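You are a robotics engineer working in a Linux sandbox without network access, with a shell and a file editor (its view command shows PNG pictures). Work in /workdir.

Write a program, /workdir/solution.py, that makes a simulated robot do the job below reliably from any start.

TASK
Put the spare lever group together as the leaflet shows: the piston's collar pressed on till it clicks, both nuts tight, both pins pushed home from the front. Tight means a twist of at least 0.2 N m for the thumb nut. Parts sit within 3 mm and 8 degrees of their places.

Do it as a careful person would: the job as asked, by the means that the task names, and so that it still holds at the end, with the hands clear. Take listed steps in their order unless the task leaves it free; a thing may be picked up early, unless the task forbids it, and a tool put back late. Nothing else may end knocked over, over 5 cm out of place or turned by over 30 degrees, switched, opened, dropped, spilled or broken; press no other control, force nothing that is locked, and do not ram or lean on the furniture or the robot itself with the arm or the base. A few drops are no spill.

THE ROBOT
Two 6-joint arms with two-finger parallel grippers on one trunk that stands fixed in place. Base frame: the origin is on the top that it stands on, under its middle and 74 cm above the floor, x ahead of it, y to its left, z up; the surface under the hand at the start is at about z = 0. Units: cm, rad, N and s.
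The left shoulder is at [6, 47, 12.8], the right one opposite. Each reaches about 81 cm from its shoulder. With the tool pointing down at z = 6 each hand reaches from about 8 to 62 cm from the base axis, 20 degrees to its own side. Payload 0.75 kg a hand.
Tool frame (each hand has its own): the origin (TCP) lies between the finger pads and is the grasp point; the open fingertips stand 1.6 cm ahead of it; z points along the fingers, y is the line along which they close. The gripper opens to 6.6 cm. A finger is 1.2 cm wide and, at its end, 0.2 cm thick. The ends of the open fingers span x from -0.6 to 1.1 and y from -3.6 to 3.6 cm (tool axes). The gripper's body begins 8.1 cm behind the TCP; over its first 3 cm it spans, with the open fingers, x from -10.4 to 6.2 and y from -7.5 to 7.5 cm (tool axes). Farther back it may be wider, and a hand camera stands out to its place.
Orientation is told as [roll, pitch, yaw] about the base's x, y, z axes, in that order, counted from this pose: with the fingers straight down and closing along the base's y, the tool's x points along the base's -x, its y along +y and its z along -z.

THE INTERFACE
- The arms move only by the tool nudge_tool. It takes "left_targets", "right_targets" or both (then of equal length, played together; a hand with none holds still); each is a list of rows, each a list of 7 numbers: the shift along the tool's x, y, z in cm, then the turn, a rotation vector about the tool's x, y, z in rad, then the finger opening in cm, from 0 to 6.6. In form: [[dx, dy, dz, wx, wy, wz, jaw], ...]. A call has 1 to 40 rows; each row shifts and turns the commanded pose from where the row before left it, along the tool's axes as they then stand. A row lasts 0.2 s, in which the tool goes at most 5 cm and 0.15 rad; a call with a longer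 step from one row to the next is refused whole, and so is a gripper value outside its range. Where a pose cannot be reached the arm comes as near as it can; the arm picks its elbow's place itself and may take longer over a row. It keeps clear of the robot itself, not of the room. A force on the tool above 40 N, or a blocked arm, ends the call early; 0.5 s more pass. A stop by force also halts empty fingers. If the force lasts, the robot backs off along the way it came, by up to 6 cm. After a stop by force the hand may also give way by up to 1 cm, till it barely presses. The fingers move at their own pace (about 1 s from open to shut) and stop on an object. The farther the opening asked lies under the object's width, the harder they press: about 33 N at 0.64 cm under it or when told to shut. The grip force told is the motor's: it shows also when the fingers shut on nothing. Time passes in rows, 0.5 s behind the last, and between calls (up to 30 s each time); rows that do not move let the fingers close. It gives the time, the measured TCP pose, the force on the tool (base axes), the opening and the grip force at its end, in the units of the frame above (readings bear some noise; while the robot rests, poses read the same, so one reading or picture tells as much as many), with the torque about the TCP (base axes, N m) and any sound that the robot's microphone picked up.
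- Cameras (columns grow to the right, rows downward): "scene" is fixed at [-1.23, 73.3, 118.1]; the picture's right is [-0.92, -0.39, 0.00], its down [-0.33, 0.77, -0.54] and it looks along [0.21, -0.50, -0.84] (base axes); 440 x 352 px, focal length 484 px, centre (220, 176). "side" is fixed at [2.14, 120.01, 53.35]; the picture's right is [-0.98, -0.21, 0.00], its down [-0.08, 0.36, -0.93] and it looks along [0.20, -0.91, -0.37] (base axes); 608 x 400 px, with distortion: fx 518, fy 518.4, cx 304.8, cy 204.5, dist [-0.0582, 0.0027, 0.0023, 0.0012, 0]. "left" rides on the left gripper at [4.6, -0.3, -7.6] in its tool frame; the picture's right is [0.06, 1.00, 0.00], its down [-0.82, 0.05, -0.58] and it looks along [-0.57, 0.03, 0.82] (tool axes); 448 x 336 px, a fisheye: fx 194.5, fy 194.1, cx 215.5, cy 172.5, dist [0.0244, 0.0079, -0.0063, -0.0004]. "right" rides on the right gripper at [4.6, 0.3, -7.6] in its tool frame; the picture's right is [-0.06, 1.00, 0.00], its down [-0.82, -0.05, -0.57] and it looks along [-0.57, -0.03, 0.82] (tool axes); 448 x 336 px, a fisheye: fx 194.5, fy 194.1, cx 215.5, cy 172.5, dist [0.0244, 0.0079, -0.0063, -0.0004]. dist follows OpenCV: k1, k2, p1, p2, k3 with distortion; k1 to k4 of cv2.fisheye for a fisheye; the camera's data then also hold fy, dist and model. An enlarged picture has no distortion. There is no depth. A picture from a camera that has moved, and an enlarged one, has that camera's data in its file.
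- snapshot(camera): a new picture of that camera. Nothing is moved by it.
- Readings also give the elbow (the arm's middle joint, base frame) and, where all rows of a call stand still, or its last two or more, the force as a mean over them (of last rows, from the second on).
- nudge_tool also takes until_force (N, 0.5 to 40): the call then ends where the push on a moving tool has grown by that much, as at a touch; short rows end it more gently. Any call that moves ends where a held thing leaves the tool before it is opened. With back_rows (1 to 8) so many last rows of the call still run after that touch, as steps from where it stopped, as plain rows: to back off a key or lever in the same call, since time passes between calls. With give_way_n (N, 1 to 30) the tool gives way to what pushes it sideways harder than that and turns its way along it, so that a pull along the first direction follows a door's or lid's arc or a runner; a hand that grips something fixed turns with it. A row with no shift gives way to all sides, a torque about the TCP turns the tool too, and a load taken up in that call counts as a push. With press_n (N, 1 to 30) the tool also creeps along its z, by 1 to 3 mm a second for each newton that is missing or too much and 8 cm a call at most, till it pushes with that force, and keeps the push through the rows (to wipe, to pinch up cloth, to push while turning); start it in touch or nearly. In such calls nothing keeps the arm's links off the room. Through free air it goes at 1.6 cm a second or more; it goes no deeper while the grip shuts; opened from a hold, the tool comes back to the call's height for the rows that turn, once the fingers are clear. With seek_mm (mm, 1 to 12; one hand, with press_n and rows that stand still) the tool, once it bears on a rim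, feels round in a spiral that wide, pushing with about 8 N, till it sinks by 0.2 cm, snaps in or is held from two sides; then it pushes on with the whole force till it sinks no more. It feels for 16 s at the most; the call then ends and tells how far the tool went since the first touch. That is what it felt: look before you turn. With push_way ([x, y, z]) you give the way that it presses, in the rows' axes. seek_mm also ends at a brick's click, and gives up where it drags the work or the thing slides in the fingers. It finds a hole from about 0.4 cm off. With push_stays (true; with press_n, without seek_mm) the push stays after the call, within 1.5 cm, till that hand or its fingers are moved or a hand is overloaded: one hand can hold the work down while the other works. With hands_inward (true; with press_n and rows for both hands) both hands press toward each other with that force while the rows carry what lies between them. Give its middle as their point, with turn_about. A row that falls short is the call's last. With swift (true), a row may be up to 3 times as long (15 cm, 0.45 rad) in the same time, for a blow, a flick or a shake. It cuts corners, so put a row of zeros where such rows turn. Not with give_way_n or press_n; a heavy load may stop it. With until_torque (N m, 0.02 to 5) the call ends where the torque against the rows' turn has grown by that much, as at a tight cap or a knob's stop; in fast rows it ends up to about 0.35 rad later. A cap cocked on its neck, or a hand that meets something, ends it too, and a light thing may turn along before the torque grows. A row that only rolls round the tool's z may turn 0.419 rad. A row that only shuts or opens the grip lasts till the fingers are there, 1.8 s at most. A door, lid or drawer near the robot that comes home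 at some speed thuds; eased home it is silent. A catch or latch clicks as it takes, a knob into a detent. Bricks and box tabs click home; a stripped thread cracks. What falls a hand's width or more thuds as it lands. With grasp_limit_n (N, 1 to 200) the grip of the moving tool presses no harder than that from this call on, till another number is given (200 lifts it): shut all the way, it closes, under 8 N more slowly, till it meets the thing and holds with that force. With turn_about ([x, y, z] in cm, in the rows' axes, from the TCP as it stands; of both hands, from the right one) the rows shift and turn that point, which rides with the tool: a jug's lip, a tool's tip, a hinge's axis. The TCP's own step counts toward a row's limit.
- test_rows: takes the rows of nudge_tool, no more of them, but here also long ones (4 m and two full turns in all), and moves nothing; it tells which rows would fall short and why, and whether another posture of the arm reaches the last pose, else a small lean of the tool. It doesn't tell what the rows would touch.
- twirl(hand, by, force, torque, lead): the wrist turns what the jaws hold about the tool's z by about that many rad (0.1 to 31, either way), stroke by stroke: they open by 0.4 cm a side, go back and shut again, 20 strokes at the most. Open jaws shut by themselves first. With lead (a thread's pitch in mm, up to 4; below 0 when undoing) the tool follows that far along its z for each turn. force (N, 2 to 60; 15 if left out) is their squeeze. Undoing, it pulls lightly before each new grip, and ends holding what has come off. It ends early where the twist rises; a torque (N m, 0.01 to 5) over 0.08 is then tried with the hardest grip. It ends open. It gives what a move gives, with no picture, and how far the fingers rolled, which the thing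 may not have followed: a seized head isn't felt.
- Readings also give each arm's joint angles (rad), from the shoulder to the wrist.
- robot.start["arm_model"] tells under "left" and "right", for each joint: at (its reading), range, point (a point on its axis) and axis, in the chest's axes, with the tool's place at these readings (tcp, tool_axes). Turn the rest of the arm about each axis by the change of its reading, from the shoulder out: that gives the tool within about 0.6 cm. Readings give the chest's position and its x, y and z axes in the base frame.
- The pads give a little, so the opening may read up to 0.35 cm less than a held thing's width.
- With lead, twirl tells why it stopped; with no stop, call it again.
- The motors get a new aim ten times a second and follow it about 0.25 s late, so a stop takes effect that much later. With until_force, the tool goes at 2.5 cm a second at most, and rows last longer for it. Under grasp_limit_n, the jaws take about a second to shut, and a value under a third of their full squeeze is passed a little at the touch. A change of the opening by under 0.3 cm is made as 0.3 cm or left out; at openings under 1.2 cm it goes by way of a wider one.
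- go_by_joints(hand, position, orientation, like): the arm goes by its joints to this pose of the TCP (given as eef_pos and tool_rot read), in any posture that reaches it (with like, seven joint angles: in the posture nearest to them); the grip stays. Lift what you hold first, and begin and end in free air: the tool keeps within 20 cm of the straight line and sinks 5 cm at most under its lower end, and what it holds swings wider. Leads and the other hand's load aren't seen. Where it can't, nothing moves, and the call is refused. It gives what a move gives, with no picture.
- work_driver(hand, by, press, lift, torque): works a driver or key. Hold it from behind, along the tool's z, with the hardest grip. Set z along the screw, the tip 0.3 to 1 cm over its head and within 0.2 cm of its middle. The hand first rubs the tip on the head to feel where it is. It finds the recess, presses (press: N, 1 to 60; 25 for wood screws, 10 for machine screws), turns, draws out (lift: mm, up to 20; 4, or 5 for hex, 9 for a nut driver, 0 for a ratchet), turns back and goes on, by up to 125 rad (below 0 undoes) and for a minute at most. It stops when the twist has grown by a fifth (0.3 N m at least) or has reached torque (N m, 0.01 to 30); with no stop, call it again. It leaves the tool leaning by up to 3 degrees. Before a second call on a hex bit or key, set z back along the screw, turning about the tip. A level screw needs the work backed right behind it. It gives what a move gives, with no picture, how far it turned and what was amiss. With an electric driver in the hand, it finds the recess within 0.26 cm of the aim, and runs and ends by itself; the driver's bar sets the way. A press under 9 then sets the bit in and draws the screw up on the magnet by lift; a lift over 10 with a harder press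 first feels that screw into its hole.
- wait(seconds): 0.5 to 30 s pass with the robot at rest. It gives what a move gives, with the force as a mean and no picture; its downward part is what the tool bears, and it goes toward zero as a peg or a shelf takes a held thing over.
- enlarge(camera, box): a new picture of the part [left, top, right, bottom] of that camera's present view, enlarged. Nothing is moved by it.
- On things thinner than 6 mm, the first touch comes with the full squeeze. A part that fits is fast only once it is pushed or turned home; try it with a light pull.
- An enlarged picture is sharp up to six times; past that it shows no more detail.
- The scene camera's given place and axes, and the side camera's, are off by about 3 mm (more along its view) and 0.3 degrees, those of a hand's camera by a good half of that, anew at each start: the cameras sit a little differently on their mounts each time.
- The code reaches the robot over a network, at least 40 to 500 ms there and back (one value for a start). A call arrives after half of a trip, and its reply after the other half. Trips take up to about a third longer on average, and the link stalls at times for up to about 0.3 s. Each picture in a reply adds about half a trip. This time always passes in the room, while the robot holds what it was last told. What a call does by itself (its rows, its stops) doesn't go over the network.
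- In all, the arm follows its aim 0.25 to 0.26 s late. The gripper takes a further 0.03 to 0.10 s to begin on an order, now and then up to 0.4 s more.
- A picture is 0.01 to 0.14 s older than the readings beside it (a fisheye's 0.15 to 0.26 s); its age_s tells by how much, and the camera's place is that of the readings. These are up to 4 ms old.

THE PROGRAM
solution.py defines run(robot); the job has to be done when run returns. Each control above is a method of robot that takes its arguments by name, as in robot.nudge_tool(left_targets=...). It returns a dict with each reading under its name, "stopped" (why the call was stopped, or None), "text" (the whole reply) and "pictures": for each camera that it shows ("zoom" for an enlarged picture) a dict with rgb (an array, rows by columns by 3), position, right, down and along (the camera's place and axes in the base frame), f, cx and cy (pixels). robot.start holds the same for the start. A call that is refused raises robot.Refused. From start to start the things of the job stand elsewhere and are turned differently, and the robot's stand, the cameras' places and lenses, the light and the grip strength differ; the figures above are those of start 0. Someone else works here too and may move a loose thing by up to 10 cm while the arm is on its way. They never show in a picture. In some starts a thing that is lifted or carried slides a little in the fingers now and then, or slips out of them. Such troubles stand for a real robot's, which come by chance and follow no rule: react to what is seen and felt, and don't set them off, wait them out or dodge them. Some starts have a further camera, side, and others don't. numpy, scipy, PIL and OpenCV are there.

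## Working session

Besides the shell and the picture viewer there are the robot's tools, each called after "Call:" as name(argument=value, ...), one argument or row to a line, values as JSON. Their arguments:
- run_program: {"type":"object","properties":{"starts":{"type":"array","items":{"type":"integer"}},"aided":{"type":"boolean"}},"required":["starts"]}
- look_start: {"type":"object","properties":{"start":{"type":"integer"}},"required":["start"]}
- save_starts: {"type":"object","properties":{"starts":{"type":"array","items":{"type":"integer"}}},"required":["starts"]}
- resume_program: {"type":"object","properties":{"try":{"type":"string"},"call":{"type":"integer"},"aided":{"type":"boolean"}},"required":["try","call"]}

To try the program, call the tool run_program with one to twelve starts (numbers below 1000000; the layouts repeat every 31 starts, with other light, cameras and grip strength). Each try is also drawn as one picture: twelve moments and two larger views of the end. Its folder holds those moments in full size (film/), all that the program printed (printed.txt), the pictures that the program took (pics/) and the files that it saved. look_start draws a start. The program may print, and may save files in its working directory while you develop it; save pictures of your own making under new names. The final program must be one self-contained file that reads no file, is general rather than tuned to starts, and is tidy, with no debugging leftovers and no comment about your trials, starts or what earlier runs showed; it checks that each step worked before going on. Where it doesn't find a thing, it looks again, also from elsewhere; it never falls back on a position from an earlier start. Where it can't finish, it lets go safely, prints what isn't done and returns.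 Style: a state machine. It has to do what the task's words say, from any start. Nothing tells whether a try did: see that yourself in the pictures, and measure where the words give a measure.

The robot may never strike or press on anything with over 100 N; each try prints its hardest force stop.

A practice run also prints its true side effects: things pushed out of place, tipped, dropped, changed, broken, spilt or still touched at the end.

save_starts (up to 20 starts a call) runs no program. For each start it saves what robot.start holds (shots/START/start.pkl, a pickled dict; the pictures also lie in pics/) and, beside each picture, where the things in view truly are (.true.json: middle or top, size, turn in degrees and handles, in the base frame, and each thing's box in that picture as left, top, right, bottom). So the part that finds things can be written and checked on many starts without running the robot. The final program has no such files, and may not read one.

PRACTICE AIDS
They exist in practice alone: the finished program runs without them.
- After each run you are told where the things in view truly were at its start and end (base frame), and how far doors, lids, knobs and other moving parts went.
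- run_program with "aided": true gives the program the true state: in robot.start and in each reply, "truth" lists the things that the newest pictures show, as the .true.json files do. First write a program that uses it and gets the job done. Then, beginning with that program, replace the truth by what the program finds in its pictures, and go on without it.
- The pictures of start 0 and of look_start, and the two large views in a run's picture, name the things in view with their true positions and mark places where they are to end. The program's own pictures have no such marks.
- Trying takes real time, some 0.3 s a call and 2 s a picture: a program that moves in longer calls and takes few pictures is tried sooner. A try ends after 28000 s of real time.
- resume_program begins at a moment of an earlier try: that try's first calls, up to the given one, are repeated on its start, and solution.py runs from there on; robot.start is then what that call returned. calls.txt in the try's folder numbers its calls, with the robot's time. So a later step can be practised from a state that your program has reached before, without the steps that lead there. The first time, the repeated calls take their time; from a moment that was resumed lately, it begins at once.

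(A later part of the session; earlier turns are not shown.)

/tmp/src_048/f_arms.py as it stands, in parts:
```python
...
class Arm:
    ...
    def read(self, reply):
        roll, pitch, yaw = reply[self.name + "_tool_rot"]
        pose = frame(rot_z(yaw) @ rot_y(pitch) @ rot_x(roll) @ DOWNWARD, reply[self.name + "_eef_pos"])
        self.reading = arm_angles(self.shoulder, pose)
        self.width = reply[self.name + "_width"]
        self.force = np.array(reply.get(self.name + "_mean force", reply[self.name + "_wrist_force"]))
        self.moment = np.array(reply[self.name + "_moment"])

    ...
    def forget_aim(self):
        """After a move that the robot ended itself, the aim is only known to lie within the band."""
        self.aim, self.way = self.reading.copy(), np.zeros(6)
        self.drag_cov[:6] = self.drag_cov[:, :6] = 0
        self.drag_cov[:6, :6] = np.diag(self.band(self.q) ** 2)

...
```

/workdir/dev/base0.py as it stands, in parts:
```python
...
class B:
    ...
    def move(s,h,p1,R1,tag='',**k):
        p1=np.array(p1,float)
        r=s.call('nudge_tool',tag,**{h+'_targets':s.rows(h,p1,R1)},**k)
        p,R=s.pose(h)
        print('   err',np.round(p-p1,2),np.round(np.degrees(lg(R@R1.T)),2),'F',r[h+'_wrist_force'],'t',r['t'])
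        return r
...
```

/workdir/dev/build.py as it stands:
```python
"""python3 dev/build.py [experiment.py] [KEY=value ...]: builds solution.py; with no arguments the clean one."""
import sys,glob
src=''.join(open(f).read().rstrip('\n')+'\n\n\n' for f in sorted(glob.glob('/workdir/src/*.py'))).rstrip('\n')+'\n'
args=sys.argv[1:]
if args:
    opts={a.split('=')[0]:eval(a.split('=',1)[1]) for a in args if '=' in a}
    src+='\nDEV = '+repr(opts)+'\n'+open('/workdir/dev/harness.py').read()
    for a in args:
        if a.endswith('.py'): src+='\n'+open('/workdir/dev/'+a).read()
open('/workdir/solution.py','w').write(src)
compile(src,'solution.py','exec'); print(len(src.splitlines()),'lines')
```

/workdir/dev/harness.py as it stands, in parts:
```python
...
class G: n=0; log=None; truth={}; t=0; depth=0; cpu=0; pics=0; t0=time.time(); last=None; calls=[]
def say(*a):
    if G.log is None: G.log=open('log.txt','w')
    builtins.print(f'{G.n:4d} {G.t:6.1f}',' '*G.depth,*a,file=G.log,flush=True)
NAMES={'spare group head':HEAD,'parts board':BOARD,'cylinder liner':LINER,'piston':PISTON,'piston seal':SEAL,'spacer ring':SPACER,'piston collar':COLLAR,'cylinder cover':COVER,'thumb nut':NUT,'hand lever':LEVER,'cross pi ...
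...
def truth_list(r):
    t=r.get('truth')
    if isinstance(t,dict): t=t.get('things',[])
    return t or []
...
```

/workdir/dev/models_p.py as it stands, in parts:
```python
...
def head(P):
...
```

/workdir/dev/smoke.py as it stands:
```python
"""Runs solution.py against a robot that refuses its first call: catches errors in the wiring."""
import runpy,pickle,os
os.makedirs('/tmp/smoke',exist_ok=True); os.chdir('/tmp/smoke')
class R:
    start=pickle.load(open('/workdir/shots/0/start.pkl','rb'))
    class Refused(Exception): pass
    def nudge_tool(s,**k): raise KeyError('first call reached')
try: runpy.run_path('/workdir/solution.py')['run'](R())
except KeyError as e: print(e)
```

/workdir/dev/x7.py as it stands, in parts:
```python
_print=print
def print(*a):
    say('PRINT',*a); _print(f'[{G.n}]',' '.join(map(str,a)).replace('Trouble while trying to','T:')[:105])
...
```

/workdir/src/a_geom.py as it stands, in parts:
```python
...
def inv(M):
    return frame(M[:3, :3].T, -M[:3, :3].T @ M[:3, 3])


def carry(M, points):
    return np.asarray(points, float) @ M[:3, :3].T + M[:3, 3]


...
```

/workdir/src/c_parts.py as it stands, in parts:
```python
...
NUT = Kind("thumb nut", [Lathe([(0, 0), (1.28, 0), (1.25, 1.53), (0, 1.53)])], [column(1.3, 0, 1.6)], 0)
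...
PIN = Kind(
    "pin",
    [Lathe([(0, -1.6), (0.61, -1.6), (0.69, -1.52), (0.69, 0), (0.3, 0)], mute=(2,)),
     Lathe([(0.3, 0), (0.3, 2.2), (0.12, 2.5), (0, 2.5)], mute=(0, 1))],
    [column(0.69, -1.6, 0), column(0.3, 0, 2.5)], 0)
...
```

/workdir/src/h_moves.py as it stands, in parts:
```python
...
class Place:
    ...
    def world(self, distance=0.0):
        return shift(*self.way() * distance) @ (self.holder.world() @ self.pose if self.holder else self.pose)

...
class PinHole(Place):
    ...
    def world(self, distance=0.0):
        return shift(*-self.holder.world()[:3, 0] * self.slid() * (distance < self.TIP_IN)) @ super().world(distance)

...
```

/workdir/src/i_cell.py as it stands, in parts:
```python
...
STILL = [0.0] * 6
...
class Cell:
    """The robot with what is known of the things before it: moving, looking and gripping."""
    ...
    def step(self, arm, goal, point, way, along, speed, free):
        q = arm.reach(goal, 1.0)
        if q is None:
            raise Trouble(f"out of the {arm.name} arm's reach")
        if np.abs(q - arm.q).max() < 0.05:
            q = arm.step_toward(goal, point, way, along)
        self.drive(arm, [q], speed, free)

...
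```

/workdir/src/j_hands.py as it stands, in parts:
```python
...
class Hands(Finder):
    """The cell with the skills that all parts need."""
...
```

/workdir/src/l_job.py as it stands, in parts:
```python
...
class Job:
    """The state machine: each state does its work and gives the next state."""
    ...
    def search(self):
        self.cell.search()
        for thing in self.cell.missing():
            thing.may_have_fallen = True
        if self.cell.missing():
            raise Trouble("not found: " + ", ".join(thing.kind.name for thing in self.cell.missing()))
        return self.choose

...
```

View /workdir/runs/067_start1013/film.png

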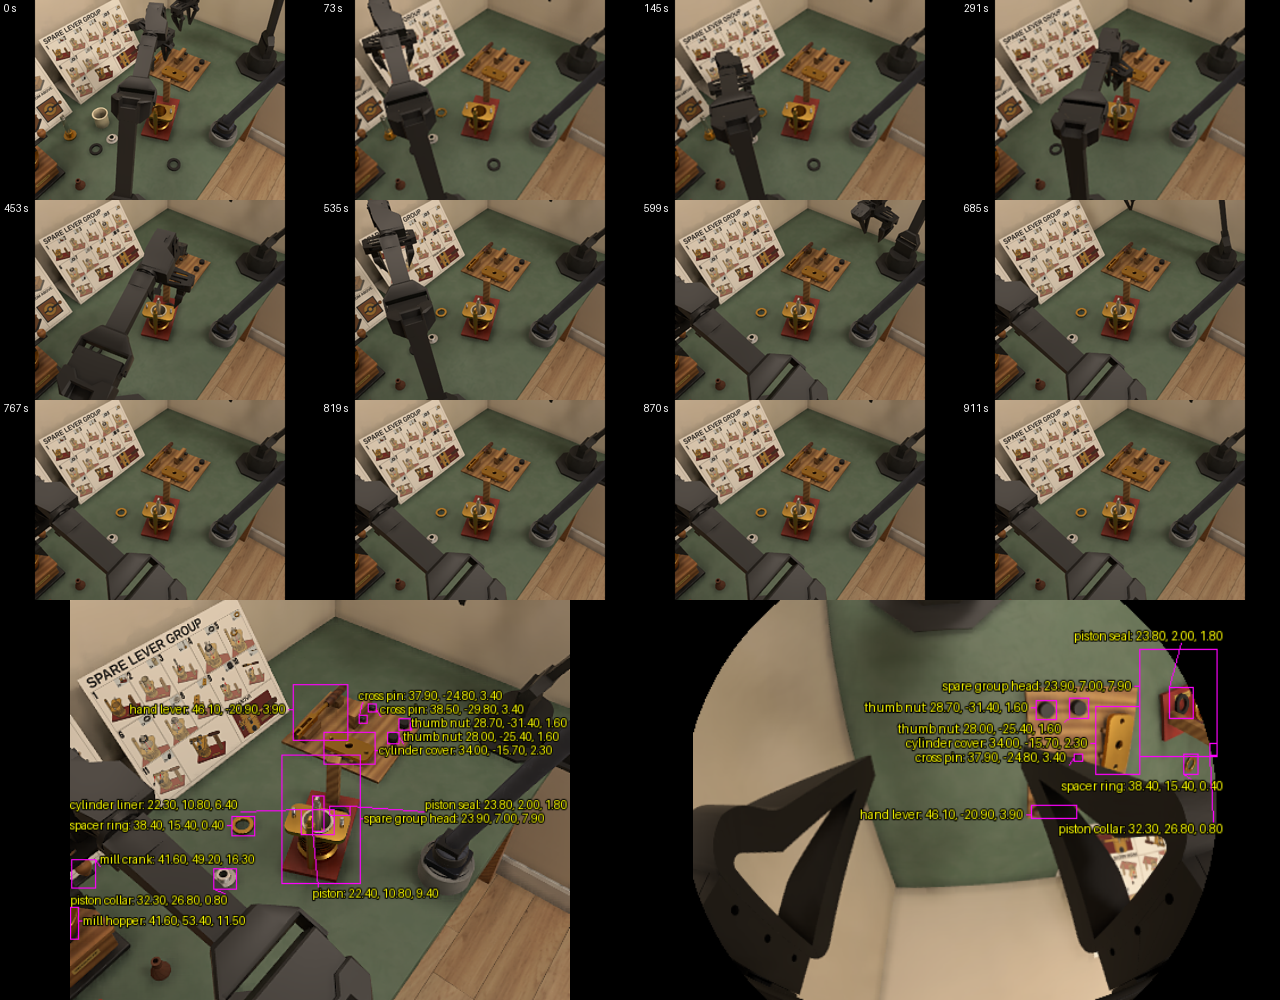

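```bash
cd /workdir && ls runs/067_start1013 runs/067_start1013/film; ls runs/067_start1013/pics | wc -l; ls runs/067_start1013/pics | tail -12; cat dev/x8.py
```

```text
runs/067_start1013:
calls.txt
film
film.png
pics
printed.txt
solution.py

runs/067_start1013/film:
00_0s.png
01_73s.png
02_145s.png
03_291s.png
04_453s.png
05_535s.png
06_599s.png
07_685s.png
08_767s.png
09_819s.png
10_870s.png
11_911s.png
950
726_right.json
726_right.png
727_scene.json
727_scene.png
728_zoom.json
728_zoom.png
729_zoom.json
729_zoom.png
730_zoom.json
730_zoom.png
732_right.json
732_right.png
# rehearsal: let parts fall on purpose and see whether they are found and taken up again
def true_of(kind):
    return [(t['centre'],t['tilt']) for t in truth_list(G.last or {}) if NAMES.get(t['name']) is kind]
def rehearse(job,step,rng):
    cell=job.cell; job.steps=[step]; job.step=step; dropped=False; step.troubles=step.relays=0; step.shunned=[]; job.state=job.choose; t0=G.n
    while job.state and job.state not in (job.finish,job.give_up):
        if job.state==job.fit and not dropped and job.move.arm.held is step.thing:
            arm=job.move.arm; dropped=True
            z=carry(step.thing.world(),step.thing.kind.points)[:,2].min(); up=max(0.0,rng.uniform(*DEV.get('high',(5,13)))-z)
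            q=leaned_into_reach(arm,shift(z=up)@arm.world(),carry(arm.world(),PINCH)+UP*up)
            if q is not None: cell.drive(arm,[q],2.0)
            rows=arm.rows_through([lifted(arm,arm.q,cell.load_of(arm),up+z+6)+rng.normal(0,0.03,6)*(1,0,0,2,2,2)],2.0)
            arm.jaw=min(6.6,arm.width+0.6); cell.attempt(arm,rows+[STILL]*2); cell.set_jaw(arm,0.0,rows=8); arm.forget_aim()
            say('DROPPED'); job.state=job.recover; step.troubles+=1; t0=G.n; continue
        if job.state==job.fit and job.move.place is step.place:
            print('OK',step.thing.kind.name,'calls',G.n-t0,'troubles',step.troubles,'relays',step.relays)
            arm=job.move.arm; cell.set_down(arm,True); 
            with suppress(Trouble): cell.sight(arm,step.thing)
            return
        try: job.state=job.state()
        except (Trouble,cell.robot.Refused) as trouble:
            say('PRINT',trouble); step.troubles+=1; job.state=job.recover
    print('FAILED',step.thing.kind.name,'found' if step.thing.found else 'lost',true_of(step.thing.kind))
    for arm in cell.arms:
        if arm.held: cell.set_down(arm,True)
    return not step.thing.found
def run(robot):
    tap=Tap(robot)
    try:
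        job=Job(tap); job.survey(); steps=list(job.steps); rng=np.random.default_rng(int(abs(robot.start['left_eef_pos'][0])*1000)+DEV.get('seed',0))
        for k in DEV['drop']:
            if rehearse(job,steps[k],rng): break
    except Exception:
        say(traceback.format_exc()); _print(traceback.format_exc()[-600:])
    finish()
```

```bash
cd /workdir && cat > dev/slips.py <<'EOF'
import glob,re,sys
for d in sorted(glob.glob('runs/0[4-9]*_start*')):
    try: L=open(d+'/log.txt',errors='replace').read().split('\n')
    except: continue
    if any('DROPPED' in l for l in L): continue
    for i,l in enumerate(L):
        if 'nudge' in l and 'held thing left' in l:
            st=next((x for x in L[i::-1] if 'STATE' in x),'')
            tr=next((x for x in L[i:] if 'TRACE' in x),'')
            if 'pull_up' in tr or 'tighten' in st: continue
            m=re.search(r'nudge (\w) (\d+).*pos \[(.*?)\].*row (\d+)',l)
            if not m: continue
            t=float(l.split()[1]); 
            g=[x for x in L[:i] if 'grasp_limit_n' in x and 'nudge' in x][-1]; tg=float(g.split()[1])
            nxt=next((x for x in L[i:] if re.search(r'STATE (fetch|check|give_up)',x)),'')
            print(d[5:],st.split('|')[1][:26].ljust(26),f'row {m.group(4)}/{m.group(2)}'.ljust(10),m.group(3).split(),f'dt {t-tg:.0f}',tr.split('TRACE')[1][:40].split(' < ')[2:4],'thud' if 'thud' in l else '', 'calls',int(nxt.split()[0])-int(l.split()[0]) if nxt else None)
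EOF
python3 dev/slips.py | cut -c1-170
```

```text
Traceback (most recent call last):
  File "/workdir/dev/slips.py", line 16, in <module>
    print(d[5:],st.split('|')[1][:26].ljust(26),f'row {m.group(4)}/{m.group(2)}'.ljust(10),m.group(3).split(),f'dt {t-tg:.0f}',tr.split('TRACE')[1][:40].split(' < ')[2:4],'thud' if 'thud' in l else '', 'calls',int(nxt.split()[0])-int(l.split()[0]) if nxt else None)
                                                                                                                               ~~~~~~~~~~~~~~~~~^^^
IndexError: list index out of range
```

```bash
cd /workdir && sed -i "s/tr.split('TRACE')\[1\]\[:40\]/tr.split('TRACE')[-1][:60]/" dev/slips.py && python3 dev/slips.py | cut -c1-170
```

```text
043_start12  put the spacer ring on    row 7/9    ['23.72', '10.35', '17.07'] dt 4 []  calls 4
045_start13  put the second seal on    row 18/33  ['36.17', '26.59', '21.18'] dt 7 [] thud calls 12
045_start3  put the liner in          row 7/7    ['37.51', '19.14', '9.54'] dt 3 []  calls 5
046_start12  put the cover on          row 18/28  ['24.83', '-2.98', '20.51'] dt 6 []  calls 9
047_start10  put the collar on         row 11/18  ['34.81', '20.79', '20.54'] dt 5 [] thud calls 8
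047_start5  put the spacer ring on    row 11/40  ['26.14', '30.37', '22.36'] dt 6 [] thud calls 5
047_start7  put the spacer ring on    row 4/21   ['24.15', '10.39', '11.75'] dt 5 []  calls 7
048_start11  put the piston in         row 4/4    ['36.76', '10.28', '18.68'] dt 34 ['step', 'ease']  calls 3
048_start11  put the first seal on     row 4/4    ['36.63', '10.2', '20.35'] dt 13 ['travel', 'approach']  calls 5
048_start16  put the first seal on     row 5/5    ['22.8', '15.25', '4.93'] dt 2 ['take', 'fetch']  calls 5
048_start21  put the cover on          row 11/23  ['15.27', '-7.89', '9.5'] dt 4 ['take', 'fetch']  calls 5
049_start13  put the liner in          row 8/40   ['16.78', '6.4', '23.15'] dt 5 ['travel', 'approach'] thud calls 265
049_start15  put the spacer ring on    row 6/25   ['31.3', '16.19', '15.64'] dt 5 ['travel', 'approach']  calls 8
049_start21  put the cover on          row 9/26   ['33.69', '-15.66', '20.09'] dt 5 ['travel', 'approach'] thud calls 6
054_start66  put the spacer ring on    row 15/15  ['34.07', '11.65', '21.72'] dt 6 ['travel', 'approach']  calls 334
055_start102  put the spacer ring on    row 5/17   ['48.17', '-1.54', '16.41'] dt 5 ['travel', 'approach']  calls 10
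055_start102  put the collar on         row 5/5    ['37.23', '8.63', '5.22'] dt 2 ['take', 'fetch']  calls 7
056_start111  put the lever on          row 5/23   ['39.13', '-24.12', '16.84'] dt 4 ['travel', 'approach']  calls 9
056_start112  put the second seal on    row 5/5    ['15.53', '30.29', '4.8'] dt 2 ['take', 'fetch']  calls 6
056_start112  put the cover on          row 5/5    ['26.74', '-20.38', '6.42'] dt 2 ['take', 'fetch']  calls 8
056_start123  put the lever on          row 5/40   ['40.36', '-16.53', '14.63'] dt 5 ['travel', 'approach']  calls 9
058_start147  put the cover on          row 8/30   ['29.7', '-25.11', '20.07'] dt 5 ['travel', 'approach'] thud calls 8
058_start147  put the cover on          row 7/36   ['17.79', '1.55', '18.67'] dt 5 ['travel', 'approach']  calls 6
058_start149  put the piston in         row 4/22   ['16.24', '-4.86', '22.08'] dt 4 ['travel', 'approach']  calls 13
058_start149  put the piston in         row 9/11   ['15.51', '-4.42', '18.79'] dt 19 ['travel', 'approach'] thud calls 11
058_start150  put the cover on          row 5/5    ['27.04', '-18.21', '6.91'] dt 2 ['take', 'fetch']  calls 8
060_start155  put the collar on         row 6/22   ['34.91', '24.82', '15.1'] dt 5 ['travel', 'approach']  calls 6
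060_start155  put the cover on          row 5/5    ['31.26', '-17.61', '6.83'] dt 2 ['take', 'fetch']  calls 8
060_start182  put the collar on         row 5/5    ['30.89', '12.75', '5.21'] dt 2 ['take', 'fetch']  calls 6
060_start182  put the cover on          row 5/5    ['28.01', '-17.44', '5.97'] dt 2 ['take', 'fetch']  calls 8
063_start204  put the piston in         row 5/11   ['34.12', '7.53', '28.63'] dt 14 ['step', 'settle']  calls 8
064_start222  put the spacer ring on    row 11/40  ['26.22', '30.29', '22.56'] dt 6 ['travel', 'approach'] thud calls 7
066_start228  put the lever on          row 7/7    ['39.14', '-26.63', '8.35'] dt 2 ['take', 'fetch']  calls 8
066_start229  put the piston in         row 7/7    ['45.87', '31.31', '16.72'] dt 2 ['take', 'fetch']  calls 6
066_start231  put the collar on         row 7/25   ['45.02', '15.55', '18.26'] dt 6 ['travel', 'approach']  calls 16
```

```bash
cd /workdir && cat dev/harness.py; grep -a "PRINT" runs/054_start66/log.txt | head -5; grep -a "TRUTH\|truth" runs/054_start66/log.txt | tail -3 | cut -c1-300
```

```text
import pickle, time, os, sys, traceback, functools, builtins
from PIL import Image
np.set_printoptions(suppress=True,linewidth=200,precision=2)
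class G: n=0; log=None; truth={}; t=0; depth=0; cpu=0; pics=0; t0=time.time(); last=None; calls=[]
def say(*a):
    if G.log is None: G.log=open('log.txt','w')
    builtins.print(f'{G.n:4d} {G.t:6.1f}',' '*G.depth,*a,file=G.log,flush=True)
NAMES={'spare group head':HEAD,'parts board':BOARD,'cylinder liner':LINER,'piston':PISTON,'piston seal':SEAL,'spacer ring':SPACER,'piston collar':COLLAR,'cylinder cover':COVER,'thumb nut':NUT,'hand lever':LEVER,'cross pin':PIN}
CENTRE={HEAD:(4,0,7.9),BOARD:(0,0,2.41),LINER:(0,0,3.2),PISTON:(0,0,6.4),SEAL:(0,0,.4),SPACER:(0,0,.4),COLLAR:(0,0,.8),COVER:(0,0,.5),NUT:(0,0,.8),LEVER:(5.42,0,0),PIN:(0,0,.45)}
def all_truths(robot):
    import glob,json
    T=truth_list(robot.start); c=[t['centre'] for t in T if t['name']=='spare group head']
    for i in range(31):
        S=list({(t['name'],tuple(t['centre'])):t for f in glob.glob(f'/workdir/shots/{i}/pics/*.true.json') for t in json.load(open(f))['things']}.values())
        if c and any(t['centre']==c[0] for t in S): return S
    return T
def truth_list(r):
    t=r.get('truth')
    if isinstance(t,dict): t=t.get('things',[])
    return t or []
def true_pose(t):
    k=NAMES[t['name']]; M=flat(*t['centre'],math.radians(t['yaw']))
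    if k is PIN: M=M@ALONG_Y
    return M@shift(*-np.array(CENTRE[k]))
def versus(thing):
    c=carry(thing.world(),CENTRE[thing.kind]); ts=[t for t in truth_list(G.last or {}) if NAMES.get(t['name']) is thing.kind]
    if not ts: return ''
    t=min(ts,key=lambda t:norm(c-t['centre']))
    return f"err {c-t['centre']} tilt {math.degrees(tilt_of(thing.world())):.1f}/{t['tilt']} yaw {math.degrees(yaw_of(thing.world())):.1f}/{t['yaw']}"
class Tap:
    def __init__(s,robot): s.r=robot; s.start=robot.start; s.Refused=robot.Refused
    def __getattr__(s,name):
        f=getattr(s.r,name)
        def call(**k):
            r=f(**k); G.n+=1; G.t=r.get('t',G.t)
            if truth_list(r): G.last=r
            G.calls.append((G.n,name,k,{a:b for a,b in r.items() if a not in('pictures','text')}))
            if name in('enlarge','snapshot'): return r
            h=k.get('hand') or ('left' if 'left_targets' in k else 'right')
            rows=k.get(h+'_targets',[]); o={a:b for a,b in k.items() if 'targets' not in a}
            extra=[l for l in r['text'].splitlines() if not l.startswith(('t:','left','right','chest','truth'))]
            if h+'_eef_pos' in r: say('.',name[:5],h[0],len(rows),o or '','pos',np.array(r[h+'_eef_pos']),'F',np.array(r[h+'_wrist_force']),'M',np.array(r[h+'_moment']),'w',r[h+'_width'],r[h+'_finger_force'],str(extra)[:400] if extra else '',[(t['centre'][2],t['tilt']) for t in truth_list(r) if t['name'] in DEV.get('watch',())] or '')
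            else: say('.',name,r['text'][:400])
            if name not in ('nudge_tool','wait'): say('   ',{a:b for a,b in r.items() if not a.startswith(('left','right','chest','truth','text','pictures'))})
            return r
        return call
    def __reduce__(s): return (str,('robot',))
def draw(pic,body,pose,blockers,im=None,col=(0,255,255)):
    im=pic.rgb.copy() if im is None else im
    p,t=edge_samples(pic,body,pose,blockers,5,1500)
    if len(p):
        uv,n,_=project_edges(pic,pose,p,t); sure=match_edges(pic,uv,n,1.0)[2]
        for (u,v),k in zip(uv,sure): cv2.circle(im,(int(round(u*16)),int(round(v*16))),10,col if k>0.4 else (255,0,255),-1,cv2.LINE_AA,4)
    return im
def short(a):
    if isinstance(a,(Arm,Camera,Kind)): return a.name
    if isinstance(a,View): return a.camera.name
    if isinstance(a,Thing): return a.kind.name
    if isinstance(a,(float,np.floating)): return f'{a:.2f}'
    if isinstance(a,(int,str,bool)): return str(a)
    return '_'
def traced(cls,*names):
    for name in names:
        if not hasattr(cls,name): continue
        def make(f,name):
            @functools.wraps(f)
            def g(self,*a,**k):
                say(name+'('+','.join(map(short,a))+')'); G.depth+=1
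                try: r=f(self,*a,**k)
                finally: G.depth-=1
                if isinstance(r,(float,bool,str,np.bool_)): say(' ->',short(r))
                return r
            return g
        setattr(cls,name,make(getattr(cls,name),name))
_locate=locate
def locate(*a,**k):
    G.fit=_locate(*a,**k); return G.fit
_measure=Cell.measure
def measure(self,pic,cam,thing,*a,**k):
    t0=time.process_time(); before=thing.world(); rel=self.belief.expect(cam,thing,thing.kind.radius); bl=self.blockers(cam,thing); G.fit=None
    fit=_measure(self,pic,cam,thing,*a,**k); f=fit or G.fit; sd=np.sqrt(np.diag(rel[1]))
    if f:
        off=gap(rel[0],f.pose)
        say('  see',thing.kind.name,'OK' if fit else 'REJECTED',f'score {f.score:.2f} n {f.count} chi {off@np.linalg.solve(rel[1],off):.1f} off',off[:3],np.degrees(off[3:]).round(1),f'sd {sd[:3].max():.2f}',versus(thing),f'cpu {time.process_time()-t0:.1f}')
    else: say('  see',thing.kind.name,'NONE')
    if DEV.get('draw',1):
        pic.over=draw(pic,thing.body(),f.pose if f else rel[0],bl,getattr(pic,'over',None),(0,255,255) if fit else (255,255,0))
        Image.fromarray(pic.over).save(f'v{G.n:04d}.jpg',quality=88)
    return fit
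Cell.measure=measure
_settle=Cell.settle
def settle(self,arm,goal,point=PINCH,way=-UP,*a,**k):
    r=_settle(self,arm,goal,point,way,*a,**k); m=self.miss(arm,goal,point,way)
    say(f'  settled across {m[0]:.2f} along {m[1]:.2f} turn {math.degrees(m[2]):.1f} band',arm.friction); return r
Cell.settle=settle
traced(Cell,'travel','ease')
traced(Hands,'take','bring','let_go','park','withdraw')
def checkpoint(obj,name):
    import types; m=sys.modules.setdefault(__name__,types.ModuleType(__name__)); m.__dict__.update(globals())
    pickle.dump((G.n,obj),open(f'ck_{name}.pkl','wb')); say('CHECKPOINT',name,G.n)
Kind.__reduce__=lambda k:(kind_named,(k.name,))
def kind_named(name): return next(k for k in NAMES.values() if k.name==name)
class Loader(pickle.Unpickler):
    def find_class(s,m,n): return globals()[n] if n in globals() and not m.startswith(('numpy','builtins')) else super().find_class(m,n)
def restore(path,tap):
    G.n,obj=Loader(open(path,'rb')).load(); return obj
def addat(cell,k,pose,cov,holder=None):
    t=cell.add(k); t.put(pose,cov,holder); return t
def aided_things(cell,truths):
    out={}
    for t in truths:
        k=NAMES.get(t['name'])
        if k and not any(norm(carry(x.world(),CENTRE[k])-t['centre'])<1 for x in out.get(k,[])):
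            cov=spread(0.15,0.02,0.003,0.02 if k.symmetry else 0.001) if k is not PIN else spread(.1,.1,.02,.02)
            out.setdefault(k,[]).append(addat(cell,k,true_pose(t),cov))
    if BOARD not in out: out[BOARD]=[addat(cell,BOARD,out[COVER][0].pose@inv(ON_BOARD[0][1]),spread(.2,.02,.003,.02))]
    return out
class BoxClutter:
    def __init__(s,truths):
        S=[]
        for t in truths:
            if t['name'] in NAMES: continue
            M=flat(*t['centre'],math.radians(t['yaw'])); x,y,z=np.array(t['size'])/2
            if 'leaflet' in t['name']: S.append(block(-x,x,-y+2,y,-z,z,at=M))
            else: S.append(block(-x,x,-y,y,-z,z,at=M))
        s.room=Room(S,table=False)
    def distance(s,p): return s.room.distance(p,10.)

_mf=Cell.measure_fingers
def measure_fingers(self,arm):
    G.fit=None; _mf(self,arm); f=G.fit
    say('  fingers',arm.name,f and f'score {f.score:.2f}','mount',arm.camera.pose[:3,3],'sd',np.sqrt(np.diag(self.belief.cov)[arm.camera.slot])[:3])
    if f and DEV.get('draw',1): Image.fromarray(draw(G.pic,finger_body(arm.width),f.pose,[])).save(f'v{G.n:04d}.jpg',quality=88)
Cell.measure_fingers=measure_fingers
_picture=Cell.picture
def picture(self,*a,**k):
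    G.pic=_picture(self,*a,**k); return G.pic
Cell.picture=picture
def finish():
    pickle.dump(G.calls,open('calls.pkl','wb'))
    builtins.print('calls',G.n,'t',G.t,'real',round(time.time()-G.t0),'cpu',round(time.process_time()))

_rate=Finder.rate
def rate(self,view,kind,pose,taken):
    r=_rate(self,view,kind,pose,taken)
    if view.picture.f[0]>view.camera.lens.f[0]*1.2 or DEV.get('rates'): say('   rate',view.camera.name,kind.name,pose[:2,3],f'{r[0]:.2f} edges {G.fit.score if G.fit else 0:.2f}')
    return r
Finder.rate=rate
traced(Finder,'spot','go_to_station','search','search_with')

traced(Hands,'sight','find_load','draw_out','retreat','check_load','approach')
traced(Fitter,'stand_over','push_down','push_pin','press_collar','press_cover','square_piston','start_nut','grasp_nut','run_down','tighten')
traced(Finder,'seen_at_haunt','sight_tongue','check_table','sees_stacked')
traced(Cell,'shove')
 208  282.8  PRINT Trouble while trying to put the spacer ring on: the left arm stopped in row 15 (left hand): the held thing left the tool; the commanded pose is now the measured one
 295  352.1  PRINT Trouble while trying to put the spacer ring on: not found: spacer ring
 377  413.9  PRINT Trouble while trying to put the spacer ring on: not found: spacer ring
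 459  476.1  PRINT Trouble while trying to put the spacer ring on: not found: spacer ring
 542  538.1  PRINT Trouble while trying to put the spacer ring on: not found: spacer ring
```

```bash
cd /workdir && cat > dev/x12.py <<'EOF'
# rehearsal on top of x7: the fingers let each part go once or twice on its real way
_attempt=Cell.attempt
G.drops={}; G.rng=None; G.job=None; G.ndrop=0
def attempt(self,arm,rows,**o):
    th=arm.held; job=G.job
    if (th and job and th.kind not in (NUT,PIN) and len(rows)>=12 and not o and G.carrying and job.move.place is job.step.place
            and G.drops.get(id(th),0)<DEV.get('times',1) and th.kind.name in DEV.get('kinds',th.kind.name)):
        G.drops[id(th)]=G.drops.get(id(th),0)+1; G.ndrop+=1
        k=int(G.rng.integers(5,min(len(rows)-2,DEV.get('late',24))))
        jaw=min(6.6,arm.grip_width+0.5)
        rows=[(r+[arm.jaw])[:7] for r in rows[:k-2]]+[r[:6]+[jaw] for r in rows[k-2:k+1]]+[STILL+[0.0]]*6
        _attempt(self,arm,rows); arm.forget_aim(); job.step.troubles-=1; G.nt=0
        say('DROPPED',th.kind.name,k,arm.world()[:3,3]); G.fell=th; G.fell_at=G.n
        return 'DROP'
    return _attempt(self,arm,rows,**o)
Cell.attempt=attempt
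G.carrying=False; G.fell=None
_approach=Hands.approach
def approach(self,arm,goal):
    G.carrying=bool(arm.held)
    try: return _approach(self,arm,goal)
    finally: G.carrying=False
Hands.approach=approach
_search=Job.search
def search(self):
    try: return _search(self)
    finally:
        if G.fell:
            ts=[t for t in truth_list(G.last or {}) if NAMES.get(t['name']) is G.fell.kind]
            say('FELL',G.fell.kind.name,'found' if G.fell.found else 'LOST','calls',G.n-G.fell_at,[(t['centre'],t['tilt'],carry(inv(self.head.world()),t['centre']).round(1).tolist()) for t in ts])
            G.fell=None
Job.search=search
_p=print
def print(*a):
    if 'DROP' in a[0]: say('PRINT',*a)
    else: _p(*a)
_run=Job.run
def job_run(self):
    G.job=self; G.rng=np.random.default_rng(int(abs(self.cell.robot.start['left_eef_pos'][0])*1000)+DEV.get('seed',0))
    self.steps=[s for s in self.steps if s.thing.kind not in (NUT,PIN)]
    _run(self); _print('drops',G.ndrop)
Job.run=job_run
EOF
python3 dev/build.py x7.py x12.py tries=3 times=2 draw=1 && python3 dev/smoke.py | tail -2
```

```text
3033 lines
drops 0
calls 0 t 0 real 0 cpu 1
```

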